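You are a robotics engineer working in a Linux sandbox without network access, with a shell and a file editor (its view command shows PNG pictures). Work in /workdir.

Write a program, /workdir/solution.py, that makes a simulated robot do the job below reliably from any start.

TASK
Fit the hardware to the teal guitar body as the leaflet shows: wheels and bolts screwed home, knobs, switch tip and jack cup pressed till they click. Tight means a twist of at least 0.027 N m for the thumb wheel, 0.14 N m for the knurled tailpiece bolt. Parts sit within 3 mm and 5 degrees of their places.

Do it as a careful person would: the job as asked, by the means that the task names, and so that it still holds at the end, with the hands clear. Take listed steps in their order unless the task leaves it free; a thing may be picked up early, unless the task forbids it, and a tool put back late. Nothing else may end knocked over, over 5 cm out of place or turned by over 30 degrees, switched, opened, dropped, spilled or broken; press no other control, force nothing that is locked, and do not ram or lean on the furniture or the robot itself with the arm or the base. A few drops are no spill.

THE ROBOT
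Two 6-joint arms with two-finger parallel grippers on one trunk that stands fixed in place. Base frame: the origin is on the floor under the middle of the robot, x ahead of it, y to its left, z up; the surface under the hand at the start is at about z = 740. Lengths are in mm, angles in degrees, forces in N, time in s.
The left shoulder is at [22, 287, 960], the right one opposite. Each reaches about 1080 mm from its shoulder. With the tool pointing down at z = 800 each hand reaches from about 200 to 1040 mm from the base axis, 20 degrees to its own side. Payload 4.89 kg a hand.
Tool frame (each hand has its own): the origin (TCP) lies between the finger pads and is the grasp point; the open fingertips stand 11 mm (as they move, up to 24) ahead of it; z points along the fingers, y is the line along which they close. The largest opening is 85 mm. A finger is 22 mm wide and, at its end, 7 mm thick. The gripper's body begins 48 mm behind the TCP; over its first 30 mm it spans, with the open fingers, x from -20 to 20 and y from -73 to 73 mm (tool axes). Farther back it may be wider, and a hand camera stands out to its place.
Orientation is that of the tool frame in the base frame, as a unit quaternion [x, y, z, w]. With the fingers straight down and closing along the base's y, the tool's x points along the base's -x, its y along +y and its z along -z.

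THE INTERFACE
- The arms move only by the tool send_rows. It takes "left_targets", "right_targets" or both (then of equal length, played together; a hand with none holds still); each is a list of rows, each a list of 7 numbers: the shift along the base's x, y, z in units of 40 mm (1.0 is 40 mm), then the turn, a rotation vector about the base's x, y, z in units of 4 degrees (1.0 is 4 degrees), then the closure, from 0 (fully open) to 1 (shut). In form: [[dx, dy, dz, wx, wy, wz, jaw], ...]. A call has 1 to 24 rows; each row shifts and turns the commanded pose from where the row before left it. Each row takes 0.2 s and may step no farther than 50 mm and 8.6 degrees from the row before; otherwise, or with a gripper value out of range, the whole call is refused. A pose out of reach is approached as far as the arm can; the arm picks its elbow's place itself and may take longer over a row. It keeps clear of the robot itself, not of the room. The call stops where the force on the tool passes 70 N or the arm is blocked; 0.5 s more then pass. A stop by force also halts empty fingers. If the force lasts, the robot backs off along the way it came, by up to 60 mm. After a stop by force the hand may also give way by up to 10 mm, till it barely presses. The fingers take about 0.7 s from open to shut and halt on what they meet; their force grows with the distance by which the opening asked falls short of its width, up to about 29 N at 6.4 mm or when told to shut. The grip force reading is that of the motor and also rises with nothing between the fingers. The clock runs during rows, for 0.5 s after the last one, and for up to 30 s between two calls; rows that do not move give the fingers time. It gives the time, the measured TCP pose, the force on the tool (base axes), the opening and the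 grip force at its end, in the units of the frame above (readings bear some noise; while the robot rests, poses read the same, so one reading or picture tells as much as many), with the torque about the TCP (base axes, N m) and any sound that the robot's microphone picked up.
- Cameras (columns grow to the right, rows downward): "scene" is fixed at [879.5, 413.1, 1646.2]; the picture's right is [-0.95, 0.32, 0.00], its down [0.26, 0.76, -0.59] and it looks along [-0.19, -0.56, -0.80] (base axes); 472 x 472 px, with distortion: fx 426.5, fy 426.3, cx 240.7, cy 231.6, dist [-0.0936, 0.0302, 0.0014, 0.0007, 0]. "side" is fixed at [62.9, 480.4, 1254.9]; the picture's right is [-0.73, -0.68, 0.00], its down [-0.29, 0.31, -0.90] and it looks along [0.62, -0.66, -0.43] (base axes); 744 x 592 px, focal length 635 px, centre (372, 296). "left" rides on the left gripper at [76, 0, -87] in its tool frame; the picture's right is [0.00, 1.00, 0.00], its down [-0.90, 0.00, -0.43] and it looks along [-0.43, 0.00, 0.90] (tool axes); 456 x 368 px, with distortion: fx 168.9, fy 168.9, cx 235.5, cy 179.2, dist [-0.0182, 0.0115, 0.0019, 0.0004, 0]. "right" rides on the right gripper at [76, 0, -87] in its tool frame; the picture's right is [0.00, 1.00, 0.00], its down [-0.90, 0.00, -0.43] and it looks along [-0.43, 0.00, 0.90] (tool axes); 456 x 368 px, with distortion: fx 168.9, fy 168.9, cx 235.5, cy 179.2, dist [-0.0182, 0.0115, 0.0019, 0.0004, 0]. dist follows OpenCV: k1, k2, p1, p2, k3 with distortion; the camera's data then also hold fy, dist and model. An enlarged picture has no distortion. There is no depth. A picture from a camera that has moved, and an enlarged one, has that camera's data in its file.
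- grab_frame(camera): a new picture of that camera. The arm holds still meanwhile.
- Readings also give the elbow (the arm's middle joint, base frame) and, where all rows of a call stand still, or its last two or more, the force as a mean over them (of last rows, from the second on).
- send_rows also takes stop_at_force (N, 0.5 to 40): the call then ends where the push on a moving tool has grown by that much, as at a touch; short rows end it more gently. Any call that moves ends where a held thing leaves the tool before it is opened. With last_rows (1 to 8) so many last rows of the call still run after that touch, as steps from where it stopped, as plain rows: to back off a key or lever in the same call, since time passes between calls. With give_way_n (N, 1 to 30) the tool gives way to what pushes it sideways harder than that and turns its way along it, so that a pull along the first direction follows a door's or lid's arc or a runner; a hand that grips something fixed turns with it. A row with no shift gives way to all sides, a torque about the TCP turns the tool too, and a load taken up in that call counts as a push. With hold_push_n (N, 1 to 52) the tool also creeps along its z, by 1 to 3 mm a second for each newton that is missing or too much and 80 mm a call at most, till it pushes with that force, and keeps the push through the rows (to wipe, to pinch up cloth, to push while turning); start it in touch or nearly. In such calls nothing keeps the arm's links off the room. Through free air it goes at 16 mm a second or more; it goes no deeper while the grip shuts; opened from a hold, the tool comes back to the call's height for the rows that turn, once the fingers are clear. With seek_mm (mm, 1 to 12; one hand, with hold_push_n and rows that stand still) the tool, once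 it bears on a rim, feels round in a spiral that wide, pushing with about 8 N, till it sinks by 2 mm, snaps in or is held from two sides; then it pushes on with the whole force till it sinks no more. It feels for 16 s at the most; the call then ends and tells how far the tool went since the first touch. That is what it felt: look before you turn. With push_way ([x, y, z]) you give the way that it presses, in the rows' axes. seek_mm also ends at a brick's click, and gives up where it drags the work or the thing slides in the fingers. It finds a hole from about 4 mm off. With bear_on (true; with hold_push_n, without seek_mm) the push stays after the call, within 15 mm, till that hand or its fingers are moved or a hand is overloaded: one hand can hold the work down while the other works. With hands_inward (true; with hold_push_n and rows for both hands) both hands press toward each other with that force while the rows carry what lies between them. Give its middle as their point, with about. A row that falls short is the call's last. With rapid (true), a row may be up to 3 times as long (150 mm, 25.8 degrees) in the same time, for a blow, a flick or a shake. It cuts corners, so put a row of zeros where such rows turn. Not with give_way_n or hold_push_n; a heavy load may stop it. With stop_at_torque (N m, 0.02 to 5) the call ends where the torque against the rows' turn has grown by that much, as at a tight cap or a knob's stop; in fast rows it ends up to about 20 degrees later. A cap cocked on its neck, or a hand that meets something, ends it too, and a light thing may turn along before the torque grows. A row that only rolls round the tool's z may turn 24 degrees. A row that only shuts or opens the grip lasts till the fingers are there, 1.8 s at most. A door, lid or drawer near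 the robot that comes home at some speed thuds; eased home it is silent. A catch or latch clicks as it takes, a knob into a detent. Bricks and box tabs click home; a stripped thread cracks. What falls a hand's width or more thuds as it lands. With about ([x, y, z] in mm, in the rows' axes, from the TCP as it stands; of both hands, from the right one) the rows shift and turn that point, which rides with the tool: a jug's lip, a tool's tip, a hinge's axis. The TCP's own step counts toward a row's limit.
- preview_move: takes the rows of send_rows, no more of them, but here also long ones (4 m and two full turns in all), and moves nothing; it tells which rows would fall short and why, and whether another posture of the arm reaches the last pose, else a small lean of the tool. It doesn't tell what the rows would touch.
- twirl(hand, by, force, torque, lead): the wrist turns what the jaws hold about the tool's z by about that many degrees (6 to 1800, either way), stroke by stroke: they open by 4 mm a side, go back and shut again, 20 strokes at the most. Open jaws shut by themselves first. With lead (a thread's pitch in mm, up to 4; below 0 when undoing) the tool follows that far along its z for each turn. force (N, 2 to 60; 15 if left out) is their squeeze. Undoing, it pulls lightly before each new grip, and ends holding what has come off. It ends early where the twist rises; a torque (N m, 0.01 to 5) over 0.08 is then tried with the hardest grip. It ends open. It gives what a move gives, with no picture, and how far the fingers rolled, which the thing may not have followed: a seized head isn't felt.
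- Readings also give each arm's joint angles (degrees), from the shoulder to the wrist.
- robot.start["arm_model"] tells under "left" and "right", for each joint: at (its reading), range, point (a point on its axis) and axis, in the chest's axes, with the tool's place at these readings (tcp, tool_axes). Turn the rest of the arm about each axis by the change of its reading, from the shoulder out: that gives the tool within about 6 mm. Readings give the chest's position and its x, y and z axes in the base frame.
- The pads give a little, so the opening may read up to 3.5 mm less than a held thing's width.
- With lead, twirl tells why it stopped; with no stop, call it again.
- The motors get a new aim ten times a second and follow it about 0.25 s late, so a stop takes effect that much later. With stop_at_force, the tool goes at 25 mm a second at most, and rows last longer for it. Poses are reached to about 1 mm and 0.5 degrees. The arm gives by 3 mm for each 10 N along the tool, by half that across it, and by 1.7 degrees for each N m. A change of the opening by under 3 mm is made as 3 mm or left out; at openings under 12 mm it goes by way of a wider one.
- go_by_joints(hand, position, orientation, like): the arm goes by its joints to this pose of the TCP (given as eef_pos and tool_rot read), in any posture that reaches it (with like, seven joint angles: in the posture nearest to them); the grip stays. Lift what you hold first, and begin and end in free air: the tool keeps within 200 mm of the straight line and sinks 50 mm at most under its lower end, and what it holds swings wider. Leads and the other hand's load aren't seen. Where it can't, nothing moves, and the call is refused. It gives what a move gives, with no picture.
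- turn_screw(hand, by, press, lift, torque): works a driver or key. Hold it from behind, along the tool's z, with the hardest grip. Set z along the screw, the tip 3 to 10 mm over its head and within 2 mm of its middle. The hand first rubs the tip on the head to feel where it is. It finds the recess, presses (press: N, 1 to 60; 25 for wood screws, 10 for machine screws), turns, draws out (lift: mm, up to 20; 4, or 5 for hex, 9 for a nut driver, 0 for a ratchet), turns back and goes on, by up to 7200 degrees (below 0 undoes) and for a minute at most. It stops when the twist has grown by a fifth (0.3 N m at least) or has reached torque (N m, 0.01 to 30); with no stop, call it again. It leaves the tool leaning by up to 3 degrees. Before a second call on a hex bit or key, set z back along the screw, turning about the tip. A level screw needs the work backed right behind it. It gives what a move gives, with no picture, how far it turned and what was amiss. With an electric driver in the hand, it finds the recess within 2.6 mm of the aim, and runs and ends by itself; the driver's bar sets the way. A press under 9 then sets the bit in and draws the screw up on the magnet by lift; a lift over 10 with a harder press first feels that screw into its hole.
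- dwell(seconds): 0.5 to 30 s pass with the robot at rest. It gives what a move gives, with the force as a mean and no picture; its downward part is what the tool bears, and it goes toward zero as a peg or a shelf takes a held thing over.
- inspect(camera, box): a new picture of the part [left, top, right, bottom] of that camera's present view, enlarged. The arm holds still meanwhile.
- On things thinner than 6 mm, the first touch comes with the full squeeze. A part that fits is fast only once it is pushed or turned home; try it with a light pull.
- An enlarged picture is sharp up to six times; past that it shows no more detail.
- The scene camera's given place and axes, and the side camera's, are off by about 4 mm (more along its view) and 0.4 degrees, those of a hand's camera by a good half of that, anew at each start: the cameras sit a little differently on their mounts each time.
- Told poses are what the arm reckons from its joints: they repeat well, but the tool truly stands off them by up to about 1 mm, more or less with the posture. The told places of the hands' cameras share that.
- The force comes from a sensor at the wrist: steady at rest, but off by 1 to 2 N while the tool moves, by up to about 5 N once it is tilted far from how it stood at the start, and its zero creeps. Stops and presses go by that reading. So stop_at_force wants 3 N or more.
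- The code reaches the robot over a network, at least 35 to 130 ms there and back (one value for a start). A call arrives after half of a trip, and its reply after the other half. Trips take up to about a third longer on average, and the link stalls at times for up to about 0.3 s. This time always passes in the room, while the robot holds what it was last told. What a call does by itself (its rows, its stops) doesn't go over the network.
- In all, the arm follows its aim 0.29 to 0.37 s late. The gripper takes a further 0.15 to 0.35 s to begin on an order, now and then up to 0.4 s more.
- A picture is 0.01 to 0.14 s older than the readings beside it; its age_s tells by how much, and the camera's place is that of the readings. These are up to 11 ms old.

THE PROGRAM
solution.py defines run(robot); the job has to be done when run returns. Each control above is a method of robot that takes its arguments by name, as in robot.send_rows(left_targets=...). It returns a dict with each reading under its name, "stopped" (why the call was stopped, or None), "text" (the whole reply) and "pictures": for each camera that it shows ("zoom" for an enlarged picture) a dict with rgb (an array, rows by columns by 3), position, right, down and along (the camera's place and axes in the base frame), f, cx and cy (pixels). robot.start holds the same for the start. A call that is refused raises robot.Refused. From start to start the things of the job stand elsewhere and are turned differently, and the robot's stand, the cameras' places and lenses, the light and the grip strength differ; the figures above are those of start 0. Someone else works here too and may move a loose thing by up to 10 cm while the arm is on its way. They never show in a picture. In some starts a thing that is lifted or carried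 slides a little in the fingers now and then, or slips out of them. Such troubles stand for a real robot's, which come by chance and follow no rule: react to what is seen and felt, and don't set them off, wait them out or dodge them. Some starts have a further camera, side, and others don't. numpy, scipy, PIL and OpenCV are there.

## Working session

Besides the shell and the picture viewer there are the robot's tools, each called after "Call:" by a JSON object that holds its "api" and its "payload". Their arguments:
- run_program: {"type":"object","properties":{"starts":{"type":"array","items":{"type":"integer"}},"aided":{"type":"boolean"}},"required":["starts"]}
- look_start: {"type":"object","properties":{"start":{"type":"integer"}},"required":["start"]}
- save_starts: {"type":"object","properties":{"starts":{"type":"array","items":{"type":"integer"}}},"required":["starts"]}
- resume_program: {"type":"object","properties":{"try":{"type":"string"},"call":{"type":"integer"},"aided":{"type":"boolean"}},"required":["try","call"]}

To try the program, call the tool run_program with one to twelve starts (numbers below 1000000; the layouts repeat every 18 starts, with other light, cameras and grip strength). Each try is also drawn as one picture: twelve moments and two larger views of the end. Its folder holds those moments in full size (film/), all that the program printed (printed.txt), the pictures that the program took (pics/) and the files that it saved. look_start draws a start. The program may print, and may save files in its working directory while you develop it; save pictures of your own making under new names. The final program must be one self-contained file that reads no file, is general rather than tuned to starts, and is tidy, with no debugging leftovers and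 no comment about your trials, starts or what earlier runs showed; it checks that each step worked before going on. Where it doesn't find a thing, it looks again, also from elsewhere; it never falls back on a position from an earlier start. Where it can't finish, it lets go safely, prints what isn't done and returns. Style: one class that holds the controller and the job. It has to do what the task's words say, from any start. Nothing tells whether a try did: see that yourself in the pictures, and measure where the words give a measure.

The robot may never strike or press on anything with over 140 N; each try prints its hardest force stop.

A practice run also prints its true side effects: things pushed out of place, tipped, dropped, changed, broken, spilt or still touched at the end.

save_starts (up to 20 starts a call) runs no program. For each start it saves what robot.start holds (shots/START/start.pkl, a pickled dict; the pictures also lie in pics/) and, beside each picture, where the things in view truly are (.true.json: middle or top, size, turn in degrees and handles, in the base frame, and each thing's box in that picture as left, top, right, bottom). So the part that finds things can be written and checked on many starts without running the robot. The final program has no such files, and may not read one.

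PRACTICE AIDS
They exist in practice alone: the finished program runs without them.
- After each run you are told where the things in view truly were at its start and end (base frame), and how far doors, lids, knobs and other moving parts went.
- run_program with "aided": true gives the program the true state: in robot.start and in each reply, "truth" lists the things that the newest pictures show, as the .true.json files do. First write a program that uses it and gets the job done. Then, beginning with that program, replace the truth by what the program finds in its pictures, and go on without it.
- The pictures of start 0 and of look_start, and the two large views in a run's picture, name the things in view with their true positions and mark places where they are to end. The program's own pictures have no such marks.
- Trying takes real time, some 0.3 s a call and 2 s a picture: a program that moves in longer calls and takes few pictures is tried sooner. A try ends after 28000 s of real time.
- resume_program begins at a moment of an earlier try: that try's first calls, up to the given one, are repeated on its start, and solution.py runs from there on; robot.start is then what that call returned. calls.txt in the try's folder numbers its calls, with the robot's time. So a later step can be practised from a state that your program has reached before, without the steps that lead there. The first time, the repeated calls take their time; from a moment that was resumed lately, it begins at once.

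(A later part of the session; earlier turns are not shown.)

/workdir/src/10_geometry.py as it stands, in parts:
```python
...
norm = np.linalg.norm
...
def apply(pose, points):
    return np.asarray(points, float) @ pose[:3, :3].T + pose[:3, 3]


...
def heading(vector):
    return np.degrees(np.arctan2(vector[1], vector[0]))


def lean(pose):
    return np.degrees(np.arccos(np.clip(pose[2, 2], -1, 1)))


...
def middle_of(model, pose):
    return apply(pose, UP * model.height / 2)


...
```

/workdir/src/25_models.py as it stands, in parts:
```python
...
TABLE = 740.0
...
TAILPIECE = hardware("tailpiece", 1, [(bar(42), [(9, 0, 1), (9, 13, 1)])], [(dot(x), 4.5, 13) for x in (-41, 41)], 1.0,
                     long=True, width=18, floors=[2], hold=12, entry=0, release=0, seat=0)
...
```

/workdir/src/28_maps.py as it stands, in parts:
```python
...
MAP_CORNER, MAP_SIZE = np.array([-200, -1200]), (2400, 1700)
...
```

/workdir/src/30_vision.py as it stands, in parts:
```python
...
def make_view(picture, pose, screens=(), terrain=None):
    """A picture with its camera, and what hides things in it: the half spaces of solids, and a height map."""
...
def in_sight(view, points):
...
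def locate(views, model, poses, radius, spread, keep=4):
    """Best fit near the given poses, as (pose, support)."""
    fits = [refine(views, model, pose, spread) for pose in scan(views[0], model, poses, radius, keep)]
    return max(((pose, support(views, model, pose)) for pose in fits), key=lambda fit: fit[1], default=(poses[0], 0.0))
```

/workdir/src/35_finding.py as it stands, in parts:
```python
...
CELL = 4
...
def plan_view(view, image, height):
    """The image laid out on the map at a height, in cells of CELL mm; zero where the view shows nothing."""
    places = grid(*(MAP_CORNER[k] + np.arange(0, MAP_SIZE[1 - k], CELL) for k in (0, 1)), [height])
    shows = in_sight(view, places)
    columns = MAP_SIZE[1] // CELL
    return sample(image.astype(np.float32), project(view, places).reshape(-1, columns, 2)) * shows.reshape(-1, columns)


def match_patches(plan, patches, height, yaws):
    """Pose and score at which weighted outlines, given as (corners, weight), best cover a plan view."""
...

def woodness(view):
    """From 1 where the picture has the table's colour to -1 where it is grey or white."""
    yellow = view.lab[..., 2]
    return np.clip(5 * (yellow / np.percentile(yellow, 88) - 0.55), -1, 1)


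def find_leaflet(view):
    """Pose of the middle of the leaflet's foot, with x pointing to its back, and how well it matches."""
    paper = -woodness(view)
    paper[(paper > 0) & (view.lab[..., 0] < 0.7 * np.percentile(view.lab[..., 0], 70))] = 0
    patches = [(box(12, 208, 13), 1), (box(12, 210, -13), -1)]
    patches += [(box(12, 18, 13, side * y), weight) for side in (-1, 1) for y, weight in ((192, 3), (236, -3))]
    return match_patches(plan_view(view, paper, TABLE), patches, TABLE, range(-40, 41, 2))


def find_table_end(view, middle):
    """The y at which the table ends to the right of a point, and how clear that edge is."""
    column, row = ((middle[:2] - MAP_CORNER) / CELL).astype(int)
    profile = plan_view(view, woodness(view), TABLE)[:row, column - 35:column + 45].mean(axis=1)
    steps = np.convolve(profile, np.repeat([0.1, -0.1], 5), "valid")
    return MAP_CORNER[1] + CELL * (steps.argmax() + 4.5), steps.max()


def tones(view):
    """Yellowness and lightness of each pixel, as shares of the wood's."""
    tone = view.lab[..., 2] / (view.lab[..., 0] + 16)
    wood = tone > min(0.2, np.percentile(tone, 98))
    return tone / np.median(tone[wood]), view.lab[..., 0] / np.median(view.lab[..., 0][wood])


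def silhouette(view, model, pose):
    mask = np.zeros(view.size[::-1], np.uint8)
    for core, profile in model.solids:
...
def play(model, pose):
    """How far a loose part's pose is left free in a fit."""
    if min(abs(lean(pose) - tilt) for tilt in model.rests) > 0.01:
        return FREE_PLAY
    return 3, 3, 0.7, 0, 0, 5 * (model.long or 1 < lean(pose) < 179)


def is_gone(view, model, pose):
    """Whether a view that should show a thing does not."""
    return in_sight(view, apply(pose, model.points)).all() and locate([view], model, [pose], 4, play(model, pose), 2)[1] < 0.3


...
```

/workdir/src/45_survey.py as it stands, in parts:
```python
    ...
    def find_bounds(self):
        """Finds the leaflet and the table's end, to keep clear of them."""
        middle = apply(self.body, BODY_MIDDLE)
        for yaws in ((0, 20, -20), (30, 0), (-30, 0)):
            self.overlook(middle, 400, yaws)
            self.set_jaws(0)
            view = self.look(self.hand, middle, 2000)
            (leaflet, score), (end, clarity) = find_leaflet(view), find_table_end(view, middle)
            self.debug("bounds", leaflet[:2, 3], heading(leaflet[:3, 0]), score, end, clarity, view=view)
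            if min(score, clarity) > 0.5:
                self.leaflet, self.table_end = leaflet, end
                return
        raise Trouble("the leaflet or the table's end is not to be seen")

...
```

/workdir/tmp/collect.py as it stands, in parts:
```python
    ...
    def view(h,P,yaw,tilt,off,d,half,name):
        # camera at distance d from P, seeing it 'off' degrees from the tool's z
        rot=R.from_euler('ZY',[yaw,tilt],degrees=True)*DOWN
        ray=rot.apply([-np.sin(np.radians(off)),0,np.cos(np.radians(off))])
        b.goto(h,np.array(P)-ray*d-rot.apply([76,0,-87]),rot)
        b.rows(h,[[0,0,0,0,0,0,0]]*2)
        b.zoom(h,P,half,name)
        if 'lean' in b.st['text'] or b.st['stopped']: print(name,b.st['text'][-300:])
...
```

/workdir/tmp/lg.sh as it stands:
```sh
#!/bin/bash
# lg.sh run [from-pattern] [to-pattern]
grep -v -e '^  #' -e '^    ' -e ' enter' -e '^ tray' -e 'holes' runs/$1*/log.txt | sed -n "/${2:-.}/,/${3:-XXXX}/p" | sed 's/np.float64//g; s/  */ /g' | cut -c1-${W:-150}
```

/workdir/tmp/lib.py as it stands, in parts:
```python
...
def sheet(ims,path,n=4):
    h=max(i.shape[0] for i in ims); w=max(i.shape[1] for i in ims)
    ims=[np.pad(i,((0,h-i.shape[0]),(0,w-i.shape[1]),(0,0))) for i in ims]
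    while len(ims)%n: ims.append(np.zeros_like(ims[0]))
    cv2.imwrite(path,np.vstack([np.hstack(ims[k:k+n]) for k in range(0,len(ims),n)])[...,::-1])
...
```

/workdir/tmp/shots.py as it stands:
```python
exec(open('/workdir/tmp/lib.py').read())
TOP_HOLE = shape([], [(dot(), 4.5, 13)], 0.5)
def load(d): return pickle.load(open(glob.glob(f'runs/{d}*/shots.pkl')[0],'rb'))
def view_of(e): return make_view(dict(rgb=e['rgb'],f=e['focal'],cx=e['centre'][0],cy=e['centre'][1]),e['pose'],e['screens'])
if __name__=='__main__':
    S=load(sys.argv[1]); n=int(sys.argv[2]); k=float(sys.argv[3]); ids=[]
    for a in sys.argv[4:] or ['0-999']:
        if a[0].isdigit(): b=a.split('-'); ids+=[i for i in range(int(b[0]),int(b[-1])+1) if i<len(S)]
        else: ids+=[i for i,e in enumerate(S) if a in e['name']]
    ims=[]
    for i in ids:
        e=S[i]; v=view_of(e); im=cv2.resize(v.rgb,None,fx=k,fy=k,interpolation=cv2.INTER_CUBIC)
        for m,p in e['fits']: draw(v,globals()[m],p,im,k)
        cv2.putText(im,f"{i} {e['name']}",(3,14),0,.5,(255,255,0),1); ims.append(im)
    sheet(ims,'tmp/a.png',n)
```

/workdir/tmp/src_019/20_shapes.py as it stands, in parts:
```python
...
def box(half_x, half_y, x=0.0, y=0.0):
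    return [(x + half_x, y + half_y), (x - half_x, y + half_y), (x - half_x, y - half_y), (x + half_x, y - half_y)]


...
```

```bash
cd /workdir && tmp/lg.sh 022_start73; python tmp/shots.py 022_start73 4 0.8; cat tmp/lib.py | head -40
```

```text
 glimpse [ 722. -210.67] 0.0 0.89
[0] body [-16.43 -14.57 4.02] -0.15 0.85 0.85
[1] bounds [ 532. -344.] 0.0 0.55 -734.0 0.67
import glob,pickle,sys
for f in sorted(glob.glob('/workdir/src/[123]*.py')): exec(open(f).read())
np.set_printoptions(suppress=True,linewidth=200,precision=2)
def draw(view,model,pose,im=None,k=2,col=(255,0,0)):
    if im is None: im=cv2.resize(view.rgb,None,fx=k,fy=k,interpolation=cv2.INTER_CUBIC)
    _,px,_=edges_in_view(view,model,pose)
    for u,v in px: cv2.circle(im,(int(round(((u+.5)*k-.5)*16)),int(round(((v+.5)*k-.5)*16))),14,col,-1,cv2.LINE_AA,4)
    return im
def sheet(ims,path,n=4):
    h=max(i.shape[0] for i in ims); w=max(i.shape[1] for i in ims)
    ims=[np.pad(i,((0,h-i.shape[0]),(0,w-i.shape[1]),(0,0))) for i in ims]
    while len(ims)%n: ims.append(np.zeros_like(ims[0]))
    cv2.imwrite(path,np.vstack([np.hstack(ims[k:k+n]) for k in range(0,len(ims),n)])[...,::-1])
def told(e,mode=0):
    p=e['pic']; T=np.eye(4); T[:3,:3]=Rotation.from_matrix(np.array([p['right'],p['down'],p['along']]).T).as_matrix()
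    T[:3,3]=p['position'] if mode else e['pos']+T[:3,:3]@[0,-30.8,-110.7]; return T
def vw(e,fix,mode=0):
    p=e['pic']; return make_view(p,told(e,mode)@fix)
def paramfit(views,build,x0,sig,pose,spread,reaches=(5,4,3,2,2,2)):
    """coordinate-free fit: model params x, pose, per-view pixel shift"""
    from scipy.spatial import cKDTree
    x=np.array(x0,float); sig=np.array(sig,float); sh=np.zeros((len(views),2)); free=np.flatnonzero(spread); c0=[v.centre.copy() for v in views]
    for reach in reaches:
        m=build(*x); ms=[build(*(x+.02*np.eye(len(x))[k])) for k in range(len(x))]; J=[];O=[];W=[]
        for i,v in enumerate(views):
            v.centre=c0[i]+sh[i]
            loc,px,n=edges_in_view(v,m,pose); o,c=match_edges(v,px,n,reach); cols=[]
            for mk in ms:
                l2,p2,_=edges_in_view(v,mk,pose); d,j=cKDTree(l2).query(loc); g=((p2[j]-px)*n).sum(1)/.02; g[d>.1]=0; cols.append(g)
            for k in free: cols.append(((project(v,apply(pose@frame(*(.01*np.eye(6)[k]).reshape(2,3)),loc))-px)*n).sum(1)*100)
            S=np.zeros((len(px),2*len(views))); S[:,2*i:2*i+2]=n
            J.append(np.c_[np.array(cols).T,S]);O.append(o);W.append(c)
        J=np.vstack(J);O=np.concatenate(O);W=np.concatenate(W)
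        P=np.diag(1/np.r_[sig,np.array(spread)[free],[.5]*sh.size]**2); cur=np.r_[x-x0,np.zeros(len(free)),sh.ravel()]; st=np.zeros(len(cur))
        for _ in range(5):
            w=.3*W/(1+((O-J@st)/(.35*reach))**2)**2; st=np.linalg.solve(J.T*w@J+P,J.T*w@O-P@cur)
        x+=st[:len(x)]; d=np.zeros(6); d[free]=st[len(x):len(x)+len(free)]; pose=pose@frame(*d.reshape(2,3)); sh+=st[len(x)+len(free):].reshape(-1,2)
    return x,pose,sh
def logs(pat='runs/00[89]*'):
    for f in sorted(glob.glob(pat+'/log.pkl')):
```

View /workdir/tmp/a.png

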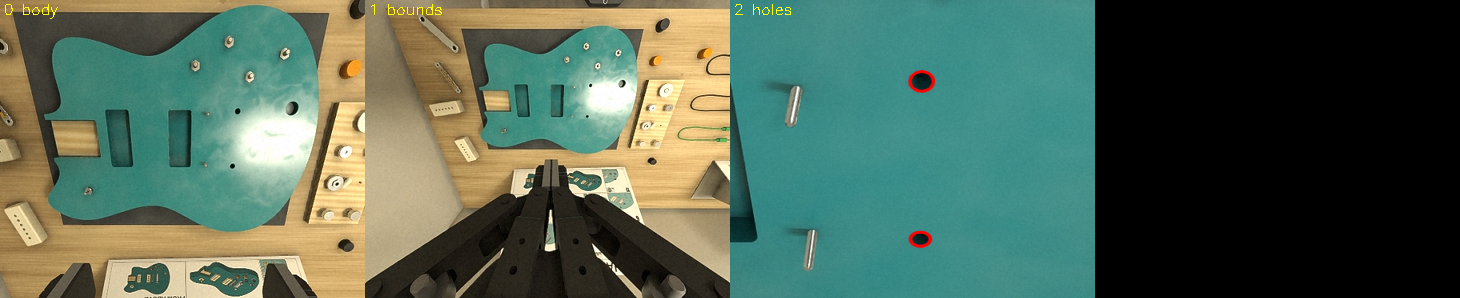

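```bash
cd /workdir && grep -h bounds runs/0{19,22}*/log.txt | sed 's/np.float64//g'; grep -i -h leaflet tmp/truth18.txt | head -20; cat > tmp/t4.py <<'E'
exec(open('/workdir/tmp/lib.py').read())
def view_of(e): return make_view(dict(rgb=e['rgb'],f=e['focal'],cx=e['centre'][0],cy=e['centre'][1]),e['pose'],e['screens'])
S=pickle.load(open('runs/022_start73/shots.pkl','rb')); v=view_of(S[1])
paper=-woodness(v); paper[(paper > 0) & (v.lab[..., 0] < 0.7 * np.percentile(v.lab[..., 0], 70))] = 0
pl=plan_view(v,paper,TABLE)
a=np.dstack([(pl*127+128).astype(np.uint8)]*3)[80:380,100:400]
sheet([cv2.resize(v.rgb,None,fx=1.6,fy=1.6),cv2.resize(a,None,fx=2,fy=2)],'tmp/a.png',2)
print([ (t['name'],t.get('centre'),t.get('size')) for t in S[1]['truth'] if 'leaf' in t['name']])
E
python tmp/t4.py
```

```text
[1] bounds [ 956. -148.] 0.0 0.58 -574.0 0.87
[1] bounds [ 916. -256.] -2.0 0.82 -674.0 0.89
[1] bounds [ 840. -180.] -6.0 0.73 -626.0 0.79
[1] bounds [ 936. -308.] -8.0 0.76 -678.0 0.89
[1] bounds [ 952. -224.] 2.0 0.73 -726.0 0.74
[1] bounds [1012. -116.] -2.0 0.73 -578.0 0.9
[1] bounds [ 928. -100.] 4.0 0.68 -582.0 0.71
[1] bounds [992. -40.] -6.0 0.8 -586.0 0.86
[1] bounds [ 956. -144.] 4.0 0.74 -582.0 0.88
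[1] bounds [ 532. -344.] 0.0 0.55 -734.0 0.67
[1] bounds [ 988. -308.] 4.0 0.8 -674.0 0.9
[1] bounds [ 976. -224.] 2.0 0.76 -626.0 0.78
[1] bounds [ 844. -184.] 6.0 0.73 -678.0 0.8
[1] bounds [908. -80.] 2.0 0.68 -586.0 0.82
[1] bounds [ 980. -300.] 2.0 0.78 -582.0 0.82
[1] bounds [ 780. -452.] -4.0 0.76 -782.0 0.74
[1] bounds [ 876. -136.] -2.0 0.69 -586.0 0.84
[1] bounds [848. -60.] -6.0 0.77 -582.0 0.78
[]
```

View /workdir/tmp/a.png

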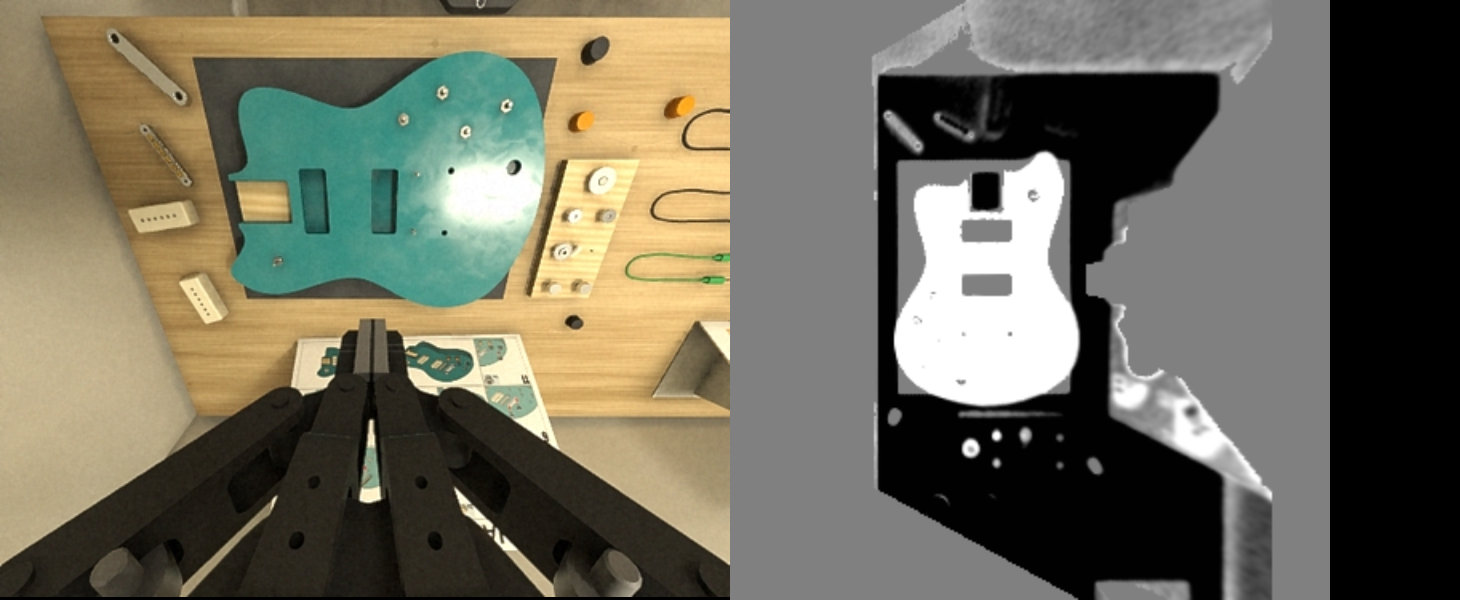

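```bash
cd /workdir && cat > tmp/t4.py <<'E'
exec(open('/workdir/tmp/lib.py').read())
def view_of(e): return make_view(dict(rgb=e['rgb'],f=e['focal'],cx=e['centre'][0],cy=e['centre'][1]),e['pose'],e['screens'])
BX=[710,710,760,760,710,610,710,710,760,760,710,760,610,660,760,560,660,610]
def wood2(view):
    tone=view.lab[...,2]/(view.lab[...,0]+16)
    return np.clip(5*(tone/np.percentile(tone,85)-0.6),-1,1)
def fl(view,bx,w):
    paper = -w(view)
    paper[(paper > 0) & (view.lab[..., 0] < 0.7 * np.percentile(view.lab[..., 0], 70))] = 0
    patches = [(box(12, 208, 13), 1), (box(12, 210, -13), -1)]
    patches += [(box(12, 18, 13, side * y), weight) for side in (-1, 1) for y, weight in ((192, 3), (236, -3))]
    plan=plan_view(view, paper, TABLE); plan[:,:int((bx+170-MAP_CORNER[0])/CELL)]=0
    p,s=match_patches(plan, patches, TABLE, range(-40, 41, 2)); return (p[:2,3]-(bx,0)).tolist(),round(heading(p[:3,0])),round(s,2)
for d in sorted(glob.glob('runs/01[5-9]*')+glob.glob('runs/022*')):
    try: S=pickle.load(open(d+'/shots.pkl','rb'))
    except Exception: continue
    for e in S:
        if e['name'].startswith('bounds'):
            v=view_of(e); bx=BX[int(d.split('start')[1])%18]; print(d[5:],fl(v,bx,woodness),fl(v,bx,wood2))
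E
python tmp/t4.py
```

```text
016_start54 ([246.0, -140.0], 4, 0.71) ([246.0, -140.0], 4, 0.74)
016_start55 ([250.0, -268.0], 2, 0.72) ([250.0, -268.0], 2, 0.74)
016_start56 ([192.0, -152.0], 0, 0.58) ([196.0, -148.0], 0, 0.62)
016_start57 ([232.0, -308.0], 4, 0.66) ([232.0, -308.0], 4, 0.76)
019_start56 ([196.0, -148.0], 0, 0.58) ([196.0, -148.0], 0, 0.62)
019_start58 ([206.0, -256.0], -2, 0.82) ([206.0, -252.0], -2, 0.84)
019_start59 ([230.0, -180.0], -6, 0.73) ([230.0, -176.0], -6, 0.8)
019_start60 ([226.0, -308.0], -8, 0.76) ([226.0, -308.0], -8, 0.78)
019_start61 ([242.0, -224.0], 2, 0.73) ([238.0, -220.0], 2, 0.75)
019_start62 ([252.0, -116.0], -2, 0.73) ([252.0, -116.0], -2, 0.73)
019_start64 ([218.0, -100.0], 4, 0.68) ([218.0, -100.0], 4, 0.76)
019_start65 ([232.0, -40.0], -6, 0.8) ([232.0, -40.0], -6, 0.82)
022_start72 ([246.0, -144.0], 4, 0.74) ([246.0, -144.0], 4, 0.75)
022_start73 ([250.0, -268.0], 2, 0.47) ([250.0, -264.0], 2, 0.62)
022_start75 ([228.0, -308.0], 4, 0.8) ([228.0, -308.0], 4, 0.81)
022_start81 ([216.0, -224.0], 2, 0.76) ([216.0, -224.0], 4, 0.77)
022_start84 ([234.0, -184.0], 6, 0.73) ([234.0, -184.0], 6, 0.74)
022_start85 ([248.0, -80.0], 2, 0.68) ([244.0, -76.0], 2, 0.72)
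022_start86 ([220.0, -300.0], 2, 0.78) ([220.0, -296.0], 2, 0.79)
022_start87 ([220.0, -452.0], -4, 0.76) ([220.0, -452.0], -4, 0.78)
022_start88 ([216.0, -136.0], -2, 0.69) ([216.0, -140.0], 0, 0.79)
022_start89 ([238.0, -60.0], -6, 0.77) ([238.0, -60.0], -6, 0.79)
```

```bash
cd /workdir && python - <<'E'
import re
p='src/35_finding.py'; s=open(p).read()
s=s.replace('''    yellow = view.lab[..., 2]
    return np.clip(5 * (yellow / np.percentile(yellow, 88) - 0.55), -1, 1)


def find_leaflet(view):
    """Pose of the middle of the leaflet's foot, with x pointing to its back, and how well it matches."""
''','''    tone = view.lab[..., 2] / (view.lab[..., 0] + 16)
    return np.clip(5 * (tone / np.percentile(tone, 85) - 0.6), -1, 1)


def find_leaflet(view, beyond):
    """Pose of the leaflet, which stands beyond some x, and how well it matches."""
''')
s=s.replace('''    return match_patches(plan_view(view, paper, TABLE), patches, TABLE, range(-40, 41, 2))
''','''    plan = plan_view(view, paper, TABLE)
    plan[:, :int((beyond - MAP_CORNER[0]) / CELL)] = 0
    return match_patches(plan, patches, TABLE, range(-40, 41, 2))
''')
s=s.replace('''def is_gone(view, model, pose):
    """Whether a view that should show a thing does not."""
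    return in_sight(view, apply(pose, model.points)).all() and locate([view], model, [pose], 4, play(model, pose), 2)[1] < 0.3
''','''def is_gone(view, model, pose):
    """Whether a view that should show a thing does not."""
    return in_sight(view, apply(pose, model.points)).all() and locate([view], model, [pose], 4, (3, 3, 1, 0, 0, 2), 2)[1] < 0.3
''')
open(p,'w').write(s)
p='src/45_survey.py'; s=open(p).read()
s=s.replace("find_leaflet(view), find","find_leaflet(view, middle[0] + 170), find").replace("if min(score, clarity) > 0.5:","if min(score, clarity) > 0.4:")
open(p,'w').write(s)
E
cat > tmp/t4.py <<'E'
exec(open('/workdir/tmp/lib.py').read())
def view_of(e): return make_view(dict(rgb=e['rgb'],f=e['focal'],cx=e['centre'][0],cy=e['centre'][1]),e['pose'],e['screens'])
BX=[710,710,760,760,710,610,710,710,760,760,710,760,610,660,760,560,660,610]
BY=[-172.5,-322.5,-172.5,-272.5,-272.5,-222.5,-272.5,-322.5,-172.5,-222.5,-172.5,-172.5,-272.5,-172.5,-172.5,-372.5,-172.5,-172.5]
for d in sorted(glob.glob('runs/01[5-9]*')+glob.glob('runs/022*')):
    try: S=pickle.load(open(d+'/shots.pkl','rb'))
    except Exception: continue
    for e in S:
        if e['name'].startswith('bounds'):
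            v=view_of(e); k=int(d.split('start')[1])%18; y,c=find_table_end(v,np.array([BX[k],BY[k],785])); print(k,y-BY[k],round(c,2),end=' | ')
E
python tmp/t4.py; echo; grep -c "" runs/022*/log.txt; for r in 72 75 87; do echo "--- $r"; W=130 tmp/lg.sh 022_start$r | grep -e DROPPED -e TROUBLE -e examine -e "step.* [1-9] call" -e enter; done
```

```text
0 -405.5 0.9 | 1 -411.5 0.87 | 2 -401.5 0.91 | 3 -413.5 0.68 | 2 -401.5 0.91 | 4 -405.5 0.9 | 5 -407.5 0.71 | 6 -405.5 0.82 | 7 -407.5 0.79 | 8 -405.5 0.94 | 10 -409.5 0.68 | 11 -413.5 0.89 | 0 -409.5 0.94 | 1 -415.5 0.45 | 3 -401.5 0.9 | 9 -407.5 0.79 | 12 -409.5 0.88 | 13 -413.5 0.75 | 14 -409.5 0.78 | 15 -413.5 0.76 | 16 -417.5 0.76 | 17 -409.5 0.81 | 
runs/022_start72/log.txt:218
runs/022_start73/log.txt:15
runs/022_start75/log.txt:245
runs/022_start81/log.txt:1096
runs/022_start84/log.txt:186
runs/022_start85/log.txt:1172
runs/022_start86/log.txt:996
runs/022_start87/log.txt:766
runs/022_start88/log.txt:172
runs/022_start89/log.txt:405
--- 72
 DROPPED pickup [ 711.2 -113. 861.4]
 TROUBLE dropped on purpose
 === step pickup 1 call 72
[21] examine pickup [ 708.02 -162.95 791.38] 11.72 0.96 1.63
[22] examine pickup [ 708.02 -162.95 791.38] 11.72 0.96 1.63
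 TROUBLE the fingers did not close on it
 === step thumb wheel 1 call 146
--- 75
 DROPPED pickup [ 760.6 -211.8 862.3]
 TROUBLE dropped on purpose
 === step pickup 1 call 72
[21] examine pickup [ 755.6 -261.84 790.92] 11.89 0.97 1.77
[22] examine pickup [ 755.6 -261.84 790.92] 11.89 0.97 1.77
 DROPPED pickup [ 929.1 -521.2 854.8]
 TROUBLE dropped on purpose
 === step pickup 1 call 119
[33] examine pickup [ 907.58 -641.35 755.09] 0.0 0.98 1.69
 DROPPED thumb wheel [761.1 -84.7 832.8]
 TROUBLE dropped on purpose
 === step thumb wheel 1 call 167
--- 87
 DROPPED black knob [ 687.1 -113. 829.2]
 TROUBLE dropped on purpose
 === step black knob 1 call 578
```

```bash
cd /workdir && python - <<'E'
p='src/35_finding.py'; s=open(p).read()
old=s[s.index('def woodness(view):'):s.index('def find_leaflet')]
s=s.replace(old,'''def woodness(yellow):
    """From 1 where a picture's yellowness is the table's to -1 where it is grey or white."""
    return np.clip(5 * (yellow / np.percentile(yellow, 87) - 0.57), -1, 1)


''')
s=s.replace("paper = -woodness(view)","paper = -woodness(view.lab[..., 2] / (view.lab[..., 0] + 16))").replace("plan_view(view, woodness(view), TABLE)","plan_view(view, woodness(view.lab[..., 2]), TABLE)")
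open(p,'w').write(s)
E
python tmp/t4.py; echo; for r in 81 85 86 89 88 84; do echo "--- $r"; W=130 tmp/lg.sh 022_start$r | grep -e DROPPED -e TROUBLE -e examine -e "step.* [1-9] call" -e enter | grep -v "on purpose" | uniq -f1; done
```

```text
0 -401.5 0.83 | 1 -407.5 0.83 | 2 -401.5 0.86 | 3 -409.5 0.81 | 2 -401.5 0.86 | 4 -401.5 0.88 | 5 -403.5 0.77 | 6 -405.5 0.89 | 7 -403.5 0.73 | 8 -405.5 0.89 | 10 -409.5 0.74 | 11 -413.5 0.85 | 0 -409.5 0.87 | 1 -411.5 0.68 | 3 -401.5 0.89 | 9 -403.5 0.77 | 12 -405.5 0.79 | 13 -413.5 0.81 | 14 -409.5 0.81 | 15 -409.5 0.73 | 16 -413.5 0.86 | 17 -405.5 0.77 | 
--- 81
 DROPPED pickup [ 760.8 -162.8 862.5]
 === step pickup 1 call 72
[21] examine pickup [ 753.14 -196.48 799.08] 0.0 0.9 1.97
 DROPPED pickup [ 855.2 -250. 855.3]
 === step pickup 1 call 107
[31] examine pickup [ 869.86 -335.21 802.18] 89.57 0.84 1.91
 TROUBLE there is no way to take it
 === step pickup 2 call 121
[36] examine pickup [ 869.89 -335.02 802.22] 89.52 0.83 1.9
 TROUBLE there is no way to take it
 === step pickup 3 call 134
[41] examine pickup [ 869.81 -335.22 802.11] 89.5 0.83 1.92
 TROUBLE there is no way to take it
 === step pickup 4 call 147
[46] examine pickup [ 869.66 -335.04 802.4 ] 89.69 0.86 1.9
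 TROUBLE there is no way to take it
 DROPPED thumb wheel [ 734.4 -169.1 849.1]
 === step thumb wheel 1 call 167
[52] examine thumb wheel [ 738.37 -151.17 786.96] 0.0 0.7 1.84
 TROUBLE there is no way to take it
 === step thumb wheel 2 call 181
[57] examine thumb wheel [ 738.12 -151.33 787.57] 0.0 0.71 1.86
 DROPPED bridge [ 755.8 -131.5 852. ]
 === step bridge 1 call 392
[73] examine bridge [ 747.81 -179.32 777.46] 133.66 0.88 1.42
 TROUBLE there is no way to take it
 === step bridge 2 call 406
[78] examine bridge [ 544.45 -297.38 732.43] 71.52 0.96 1.65
 TROUBLE there is no way to take it
 === step bridge 3 call 419
[83] examine bridge [ 494.45 -424.74 732.1 ] 70.03 0.32 1.12
[85] examine bridge [ 522.17 -426.34 728.69] 129.67 0.26 0.93
[87] examine bridge [ 609.57 -114.89 772.24] 0.0 0.52 0.86
 TROUBLE there is no way to take it
 === step bridge 4 call 441
[92] examine bridge [ 784.28 -163.56 776.31] 107.54 0.6 1.35
 TROUBLE there is no way to take it
 DROPPED black knob [660.3 -66.1 853.1]
 === step black knob 1 call 748
[129] examine black knob [674.38 -56.02 775.04] 94.0 0.38 1.24
[131] examine black knob [602.42 -4.68 730.65] 180.0 0.67 0.99
 TROUBLE there is no way to take it
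 === step black knob 2 call 766
[136] examine black knob [670.5 -54.86 797.26] 94.0 0.56 1.21
 TROUBLE there is no way to take it
 === step black knob 3 call 780
[141] examine black knob [674.35 -56.93 771.85] 64.22 0.46 1.15
 TROUBLE there is no way to take it
 === step black knob 4 call 793
[146] examine black knob [674.14 -58.15 771.89] 62.73 0.36 1.17
[148] examine black knob [597.82 -4.18 727.86] 89.48 0.94 0.99
 TROUBLE there is no way to take it
 DROPPED switch ring [759.4 -10.3 848. ]
 === step switch ring 1 call 817
--- 85
 DROPPED thumb wheel [ 638.6 -107.1 848.1]
 === step thumb wheel 1 call 104
[29] examine thumb wheel [650.13 -63.99 787.3 ] 0.0 0.68 1.87
 DROPPED bridge [ 719.3 -139.9 847.7]
 === step bridge 1 call 325
[45] examine bridge [ 678.92 -219.81 778.03] 168.16 0.77 1.66
 TROUBLE there is no way to take it
 === step bridge 2 call 339
[50] examine bridge [ 678.82 -219.96 777.83] 168.68 0.77 1.85
 TROUBLE there is no way to take it
 === step bridge 3 call 353
[55] examine bridge [ 678.79 -219.73 777.69] 169.47 0.78 1.85
 TROUBLE there is no way to take it
 === step bridge 4 call 367
[60] examine bridge [ 683.66 -215.79 775.58] 160.03 0.76 1.84
 TROUBLE there is no way to take it
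 DROPPED tailpiece [ 639.4 -192.8 842.3]
 === step tailpiece 1 call 388
[66] examine tailpiece [ 669.63 -217.8 774.7 ] 93.02 0.66 1.52
 TROUBLE there is no way to take it
 === step tailpiece 2 call 402
[71] examine tailpiece [ 599.36 -273.72 799.32] 9.99 0.75 1.5
 DROPPED tailpiece bolt [630.4 -74.8 871.9]
 === step tailpiece bolt 1 call 437
[81] examine tailpiece bolt [633.09 -43.87 792.38] 75.0 0.58 1.17
 DROPPED orange knob [554.5 -37. 841.8]
 === step orange knob 1 call 671
[99] examine orange knob [537.77 101.83 748.1 ] 0.0 0.72 1.5
 DROPPED switch tip [ 711.8 -160.2 856.2]
 === step switch tip 1 call 805
[133] examine switch tip [ 639.93 -215.09 775.55] 7.76 0.51 1.26
 TROUBLE there is no way to take it
 === step switch tip 2 call 819
[138] examine switch tip [ 723.12 -215.16 774.6 ] 27.6 0.48 1.28
 TROUBLE there is no way to take it
 === step switch tip 3 call 832
[143] examine switch tip [ 641.21 -218.4 774.71] 17.81 0.52 1.19
 TROUBLE there is no way to take it
 === step switch tip 4 call 845
[148] examine switch tip [ 723.14 -214.95 774.44] 29.49 0.48 1.29
 TROUBLE there is no way to take it
--- 86
 TROUBLE the arm was stopped (stopped in row 10 (right hand): the held thing left the tool; the commanded pose is now the measured
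 === step pickup 1 call 86
[25] examine pickup [ 879.58 -483.02 754.14] 0.0 0.94 1.85
 DROPPED pickup [ 828.6 -368.3 865.5]
 === step pickup 2 call 109
[31] examine pickup [ 855.23 -451.49 754.28] 0.0 0.92 1.88
 DROPPED bridge [760.1 -80.7 850.1]
 === step bridge 1 call 364
[53] examine bridge [768.58 -86.2 777.31] 0.0 0.67 1.87
 TROUBLE there is no way to take it
 === step bridge 2 call 378
[58] examine bridge [768.77 -86.32 777.49] 0.0 0.67 1.88
 TROUBLE there is no way to take it
 === step bridge 3 call 392
[63] examine bridge [768.68 -86.2 776.87] 0.0 0.67 1.89
 TROUBLE there is no way to take it
 === step bridge 4 call 406
[68] examine bridge [768.86 -86.19 777.23] 0.0 0.67 1.88
 TROUBLE there is no way to take it
 DROPPED tailpiece [759.5 -31.8 851.3]
 === step tailpiece 1 call 439
[76] examine tailpiece [769.29 -41.09 780.79] 173.98 0.64 1.84
 TROUBLE there is no way to take it
 === step tailpiece 2 call 453
[81] examine tailpiece [770.08 -38.79 785.59] 0.0 0.58 1.61
 TROUBLE there is no way to take it
 === step tailpiece 3 call 467
[86] examine tailpiece [770.45 -38.59 791.53] 166.45 0.65 1.59
 TROUBLE there is no way to take it
 === step tailpiece 4 call 480
[91] examine tailpiece [770.22 -37.11 790.54] 0.0 0.58 1.85
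 TROUBLE it does not go onto its site
 TROUBLE there is no place to set it down
 === step tailpiece bolt 1 call 544
 DROPPED tailpiece bolt [ 691.1 -173.4 1074.2]
 === step tailpiece bolt 2 call 546
[111] examine tailpiece bolt [ 709.24 -141.08 800.73] 1.19 0.7 1.52
[113] examine tailpiece [ 548.41 -358.96 768.5 ] 95.21 0.54 1.08
[115] examine tailpiece [548.52 13.23 766.78] 95.41 0.52 1.04
 TROUBLE it does not go onto its site
 === step tailpiece bolt 3 call 597
 TROUBLE it does not go onto its site
 === step tailpiece bolt 4 call 631
 TROUBLE it does not go onto its site
[146] examine tailpiece bolt [ 723.61 -119.11 777.5 ] 5.54 0.57 1.23
[148] examine tailpiece [ 770.38 -152.62 774.33] 158.56 0.69 1.03
[150] examine tailpiece [ 541.84 -264.93 747.02] 101.83 0.59 1.03
[153] examine tailpiece bolt [ 665.18 -139.62 781.01] 163.42 0.45 0.8
[156] examine tailpiece bolt [ 797.93 -121.25 778.87] 12.6 0.71 1.01
[159] examine tailpiece [ 597.4 -354.83 733.24] 0.0 0.84 1.06
[161] examine tailpiece [ 646.52 -396.46 732.62] 0.0 0.97 1.04
[163] examine tailpiece bolt [ 557.05 -264.55 794.55] 75.0 0.17 0.96
--- 89
 DROPPED pickup [ 632.3 -180.3 862.2]
 === step pickup 1 call 101
[27] examine pickup [ 691.26 -107.32 798.96] 179.53 0.97 1.9
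 TROUBLE there is no way to take it
 === step pickup 2 call 115
[32] examine pickup [ 691.19 -107.22 799.36] 179.63 0.98 1.94
 TROUBLE there is no way to take it
 === step pickup 3 call 128
[37] examine pickup [ 691.04 -107.24 799.47] 179.64 0.97 1.93
 TROUBLE there is no way to take it
 === step pickup 4 call 141
[42] examine pickup [ 691.3 -107.24 799.05] 179.69 0.97 1.93
 TROUBLE there is no way to take it
 TROUBLE there is no place to set it down
 === step thumb wheel 1 call 264
 TROUBLE there is no place to set it down
 === step thumb wheel 2 call 282
 TROUBLE there is no place to set it down
 === step thumb wheel 3 call 285
 TROUBLE there is no place to set it down
 === step thumb wheel 4 call 287
 TROUBLE there is no place to set it down
--- 88
 DROPPED pickup [764.5 -95.6 900. ]
 === step pickup 1 call 77
[23] examine pickup [ 767.48 -132.24 798.8 ] 0.0 0.94 1.95
 DROPPED thumb wheel [673.7 50.2 828.2]
 === step thumb wheel 1 call 112
--- 84
 DROPPED pickup [ 626.5 -332.7 854.9]
 === step pickup 1 call 60
[19] examine pickup [ 641.23 -426.92 798.94] 0.0 0.9 1.93
 DROPPED thumb wheel [618.2 -2.8 827.6]
 === step thumb wheel 1 call 122
```

```bash
cd /workdir && cat > tmp/t5.py <<'E'
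exec(open('/workdir/tmp/lib.py').read())
for d in sorted(glob.glob('runs/'+sys.argv[1]+'*')):
    try: S=pickle.load(open(d+'/shots.pkl','rb'))
    except Exception: continue
    last=None
    for i,e in enumerate(S):
        if e['name'].startswith('examine') and not S[i-1]['name'].startswith('examine') or (e['name'].startswith('examine') and S[i-1]['fits'][0][1] is not e['fits'][0][1]):
            m=globals()[e['fits'][0][0]]; p=e['fits'][0][1]; c=middle_of(m,p)
            T=[t for t in e['truth'] or [] if m.name.split()[-1] in t['name'] and 'centre' in t and not (m is TAILPIECE and 'bolt' in t['name'])]
            t=min(T,key=lambda t:norm(np.array(t['centre'])[:2]-c[:2])) if T else None
            print(d[5:],i,m.name,c.round(),round(lean(p)),'| true',t and (t['centre'],t.get('tilt')))
E
python tmp/t5.py 022_start8 | cut -c10-; python tmp/shots.py 022_start86 4 0.8 52 53 54 76 77 86 87 91
```

```text
81 21 pickup [ 753. -196.  799.] 0 | true ([753.0, -196.0, 799.0], 0)
81 31 pickup [ 870. -335.  802.] 90 | true ([870.0, -335.0, 802.0], 90)
81 36 pickup [ 870. -335.  802.] 90 | true ([870.0, -335.0, 802.0], 90)
81 41 pickup [ 870. -335.  802.] 90 | true ([870.0, -335.0, 802.0], 90)
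81 46 pickup [ 870. -335.  802.] 90 | true ([870.0, -335.0, 802.0], 90)
81 52 thumb wheel [ 738. -151.  787.] 0 | true ([738.0, -151.0, 787.0], 0)
81 57 thumb wheel [ 738. -151.  788.] 0 | true ([738.0, -151.0, 787.0], 0)
81 73 bridge [ 748. -179.  777.] 134 | true ([743.0, -174.0, 797.0], 66)
81 78 bridge [ 544. -297.  732.] 72 | true ([743.0, -174.0, 797.0], 66)
81 83 bridge [ 494. -425.  732.] 70 | true ([743.0, -174.0, 797.0], 66)
81 85 bridge [ 522. -426.  729.] 130 | true ([743.0, -174.0, 797.0], 66)
81 87 bridge [ 610. -115.  772.] 0 | true ([743.0, -174.0, 797.0], 66)
81 92 bridge [ 784. -164.  776.] 108 | true ([743.0, -174.0, 797.0], 66)
81 129 black knob [674. -56. 775.] 94 | true ([671.0, -55.0, 797.0], 93)
81 131 black knob [602.  -5. 731.] 180 | true ([671.0, -55.0, 797.0], 93)
81 136 black knob [671. -55. 797.] 94 | true ([671.0, -55.0, 797.0], 93)
81 141 black knob [674. -57. 772.] 64 | true ([671.0, -55.0, 797.0], 93)
81 146 black knob [674. -58. 772.] 63 | true ([671.0, -55.0, 797.0], 93)
81 148 black knob [598.  -4. 728.] 89 | true ([671.0, -55.0, 797.0], 93)
84 19 pickup [ 641. -427.  799.] 0 | true ([641.0, -427.0, 799.0], 0)
85 29 thumb wheel [650. -64. 787.] 0 | true ([650.0, -64.0, 787.0], 0)
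85 45 bridge [ 679. -220.  778.] 168 | true ([680.0, -216.0, 791.0], 0)
85 50 bridge [ 679. -220.  778.] 169 | true ([680.0, -216.0, 791.0], 0)
85 55 bridge [ 679. -220.  778.] 169 | true ([680.0, -216.0, 791.0], 0)
85 60 bridge [ 684. -216.  776.] 160 | true ([680.0, -216.0, 791.0], 0)
85 66 tailpiece [ 670. -218.  775.] 93 | true ([599.0, -274.0, 800.0], 10)
85 71 tailpiece [ 599. -274.  799.] 10 | true ([599.0, -274.0, 800.0], 10)
85 81 tailpiece bolt [633. -44. 792.] 75 | true ([633.0, -44.0, 792.0], 73)
85 99 orange knob [538. 102. 748.] 0 | true ([538.0, 102.0, 748.0], 0)
85 133 switch tip [ 640. -215.  776.] 8 | true ([691.0, -23.0, 790.0], 84)
85 138 switch tip [ 723. -215.  775.] 28 | true ([691.0, -23.0, 790.0], 84)
85 143 switch tip [ 641. -218.  775.] 18 | true ([691.0, -23.0, 790.0], 84)
85 148 switch tip [ 723. -215.  774.] 29 | true ([691.0, -23.0, 790.0], 84)
86 25 pickup [ 880. -483.  754.] 0 | true ([879.0, -484.0, 754.0], 0)
86 31 pickup [ 855. -451.  754.] 0 | true ([855.0, -453.0, 754.0], 0)
86 53 bridge [769. -86. 777.] 0 | true ([768.0, -82.0, 791.0], 0)
86 58 bridge [769. -86. 777.] 0 | true ([768.0, -82.0, 791.0], 0)
86 63 bridge [769. -86. 777.] 0 | true ([768.0, -82.0, 791.0], 0)
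86 68 bridge [769. -86. 777.] 0 | true ([768.0, -82.0, 791.0], 0)
86 76 tailpiece [769. -41. 781.] 174 | true ([770.0, -38.0, 791.0], 0)
86 81 tailpiece [770. -39. 786.] 0 | true ([770.0, -38.0, 791.0], 0)
86 86 tailpiece [770. -39. 792.] 166 | true ([770.0, -38.0, 791.0], 0)
86 91 tailpiece [770. -37. 791.] 0 | true ([770.0, -38.0, 791.0], 0)
86 111 tailpiece bolt [ 709. -141.  801.] 1 | true ([709.0, -142.0, 800.0], 0)
86 113 tailpiece [ 548. -359.  768.] 95 | true ([805.0, -12.0, 791.0], 0)
86 115 tailpiece [549.  13. 767.] 95 | true ([805.0, -12.0, 791.0], 0)
86 146 tailpiece bolt [ 724. -119.  777.] 6 | true ([748.0, -216.0, 800.0], 0)
86 148 tailpiece [ 770. -153.  774.] 159 | true ([805.0, -12.0, 791.0], 0)
86 150 tailpiece [ 542. -265.  747.] 102 | true ([805.0, -12.0, 791.0], 0)
86 153 tailpiece bolt [ 665. -140.  781.] 163 | true ([748.0, -216.0, 800.0], 0)
86 156 tailpiece bolt [ 798. -121.  779.] 13 | true ([748.0, -216.0, 800.0], 0)
86 159 tailpiece [ 597. -355.  733.] 0 | true ([805.0, -12.0, 791.0], 0)
86 161 tailpiece [ 647. -396.  733.] 0 | true ([805.0, -12.0, 791.0], 0)
86 163 tailpiece bolt [ 557. -265.  795.] 75 | true ([748.0, -216.0, 800.0], 0)
88 23 pickup [ 767. -132.  799.] 0 | true ([767.0, -132.0, 799.0], 0)
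89 27 pickup [ 691. -107.  799.] 180 | true ([691.0, -107.0, 799.0], 0)
89 32 pickup [ 691. -107.  799.] 180 | true ([691.0, -107.0, 799.0], 0)
89 37 pickup [ 691. -107.  799.] 180 | true ([691.0, -107.0, 799.0], 0)
89 42 pickup [ 691. -107.  799.] 180 | true ([691.0, -107.0, 799.0], 0)
```

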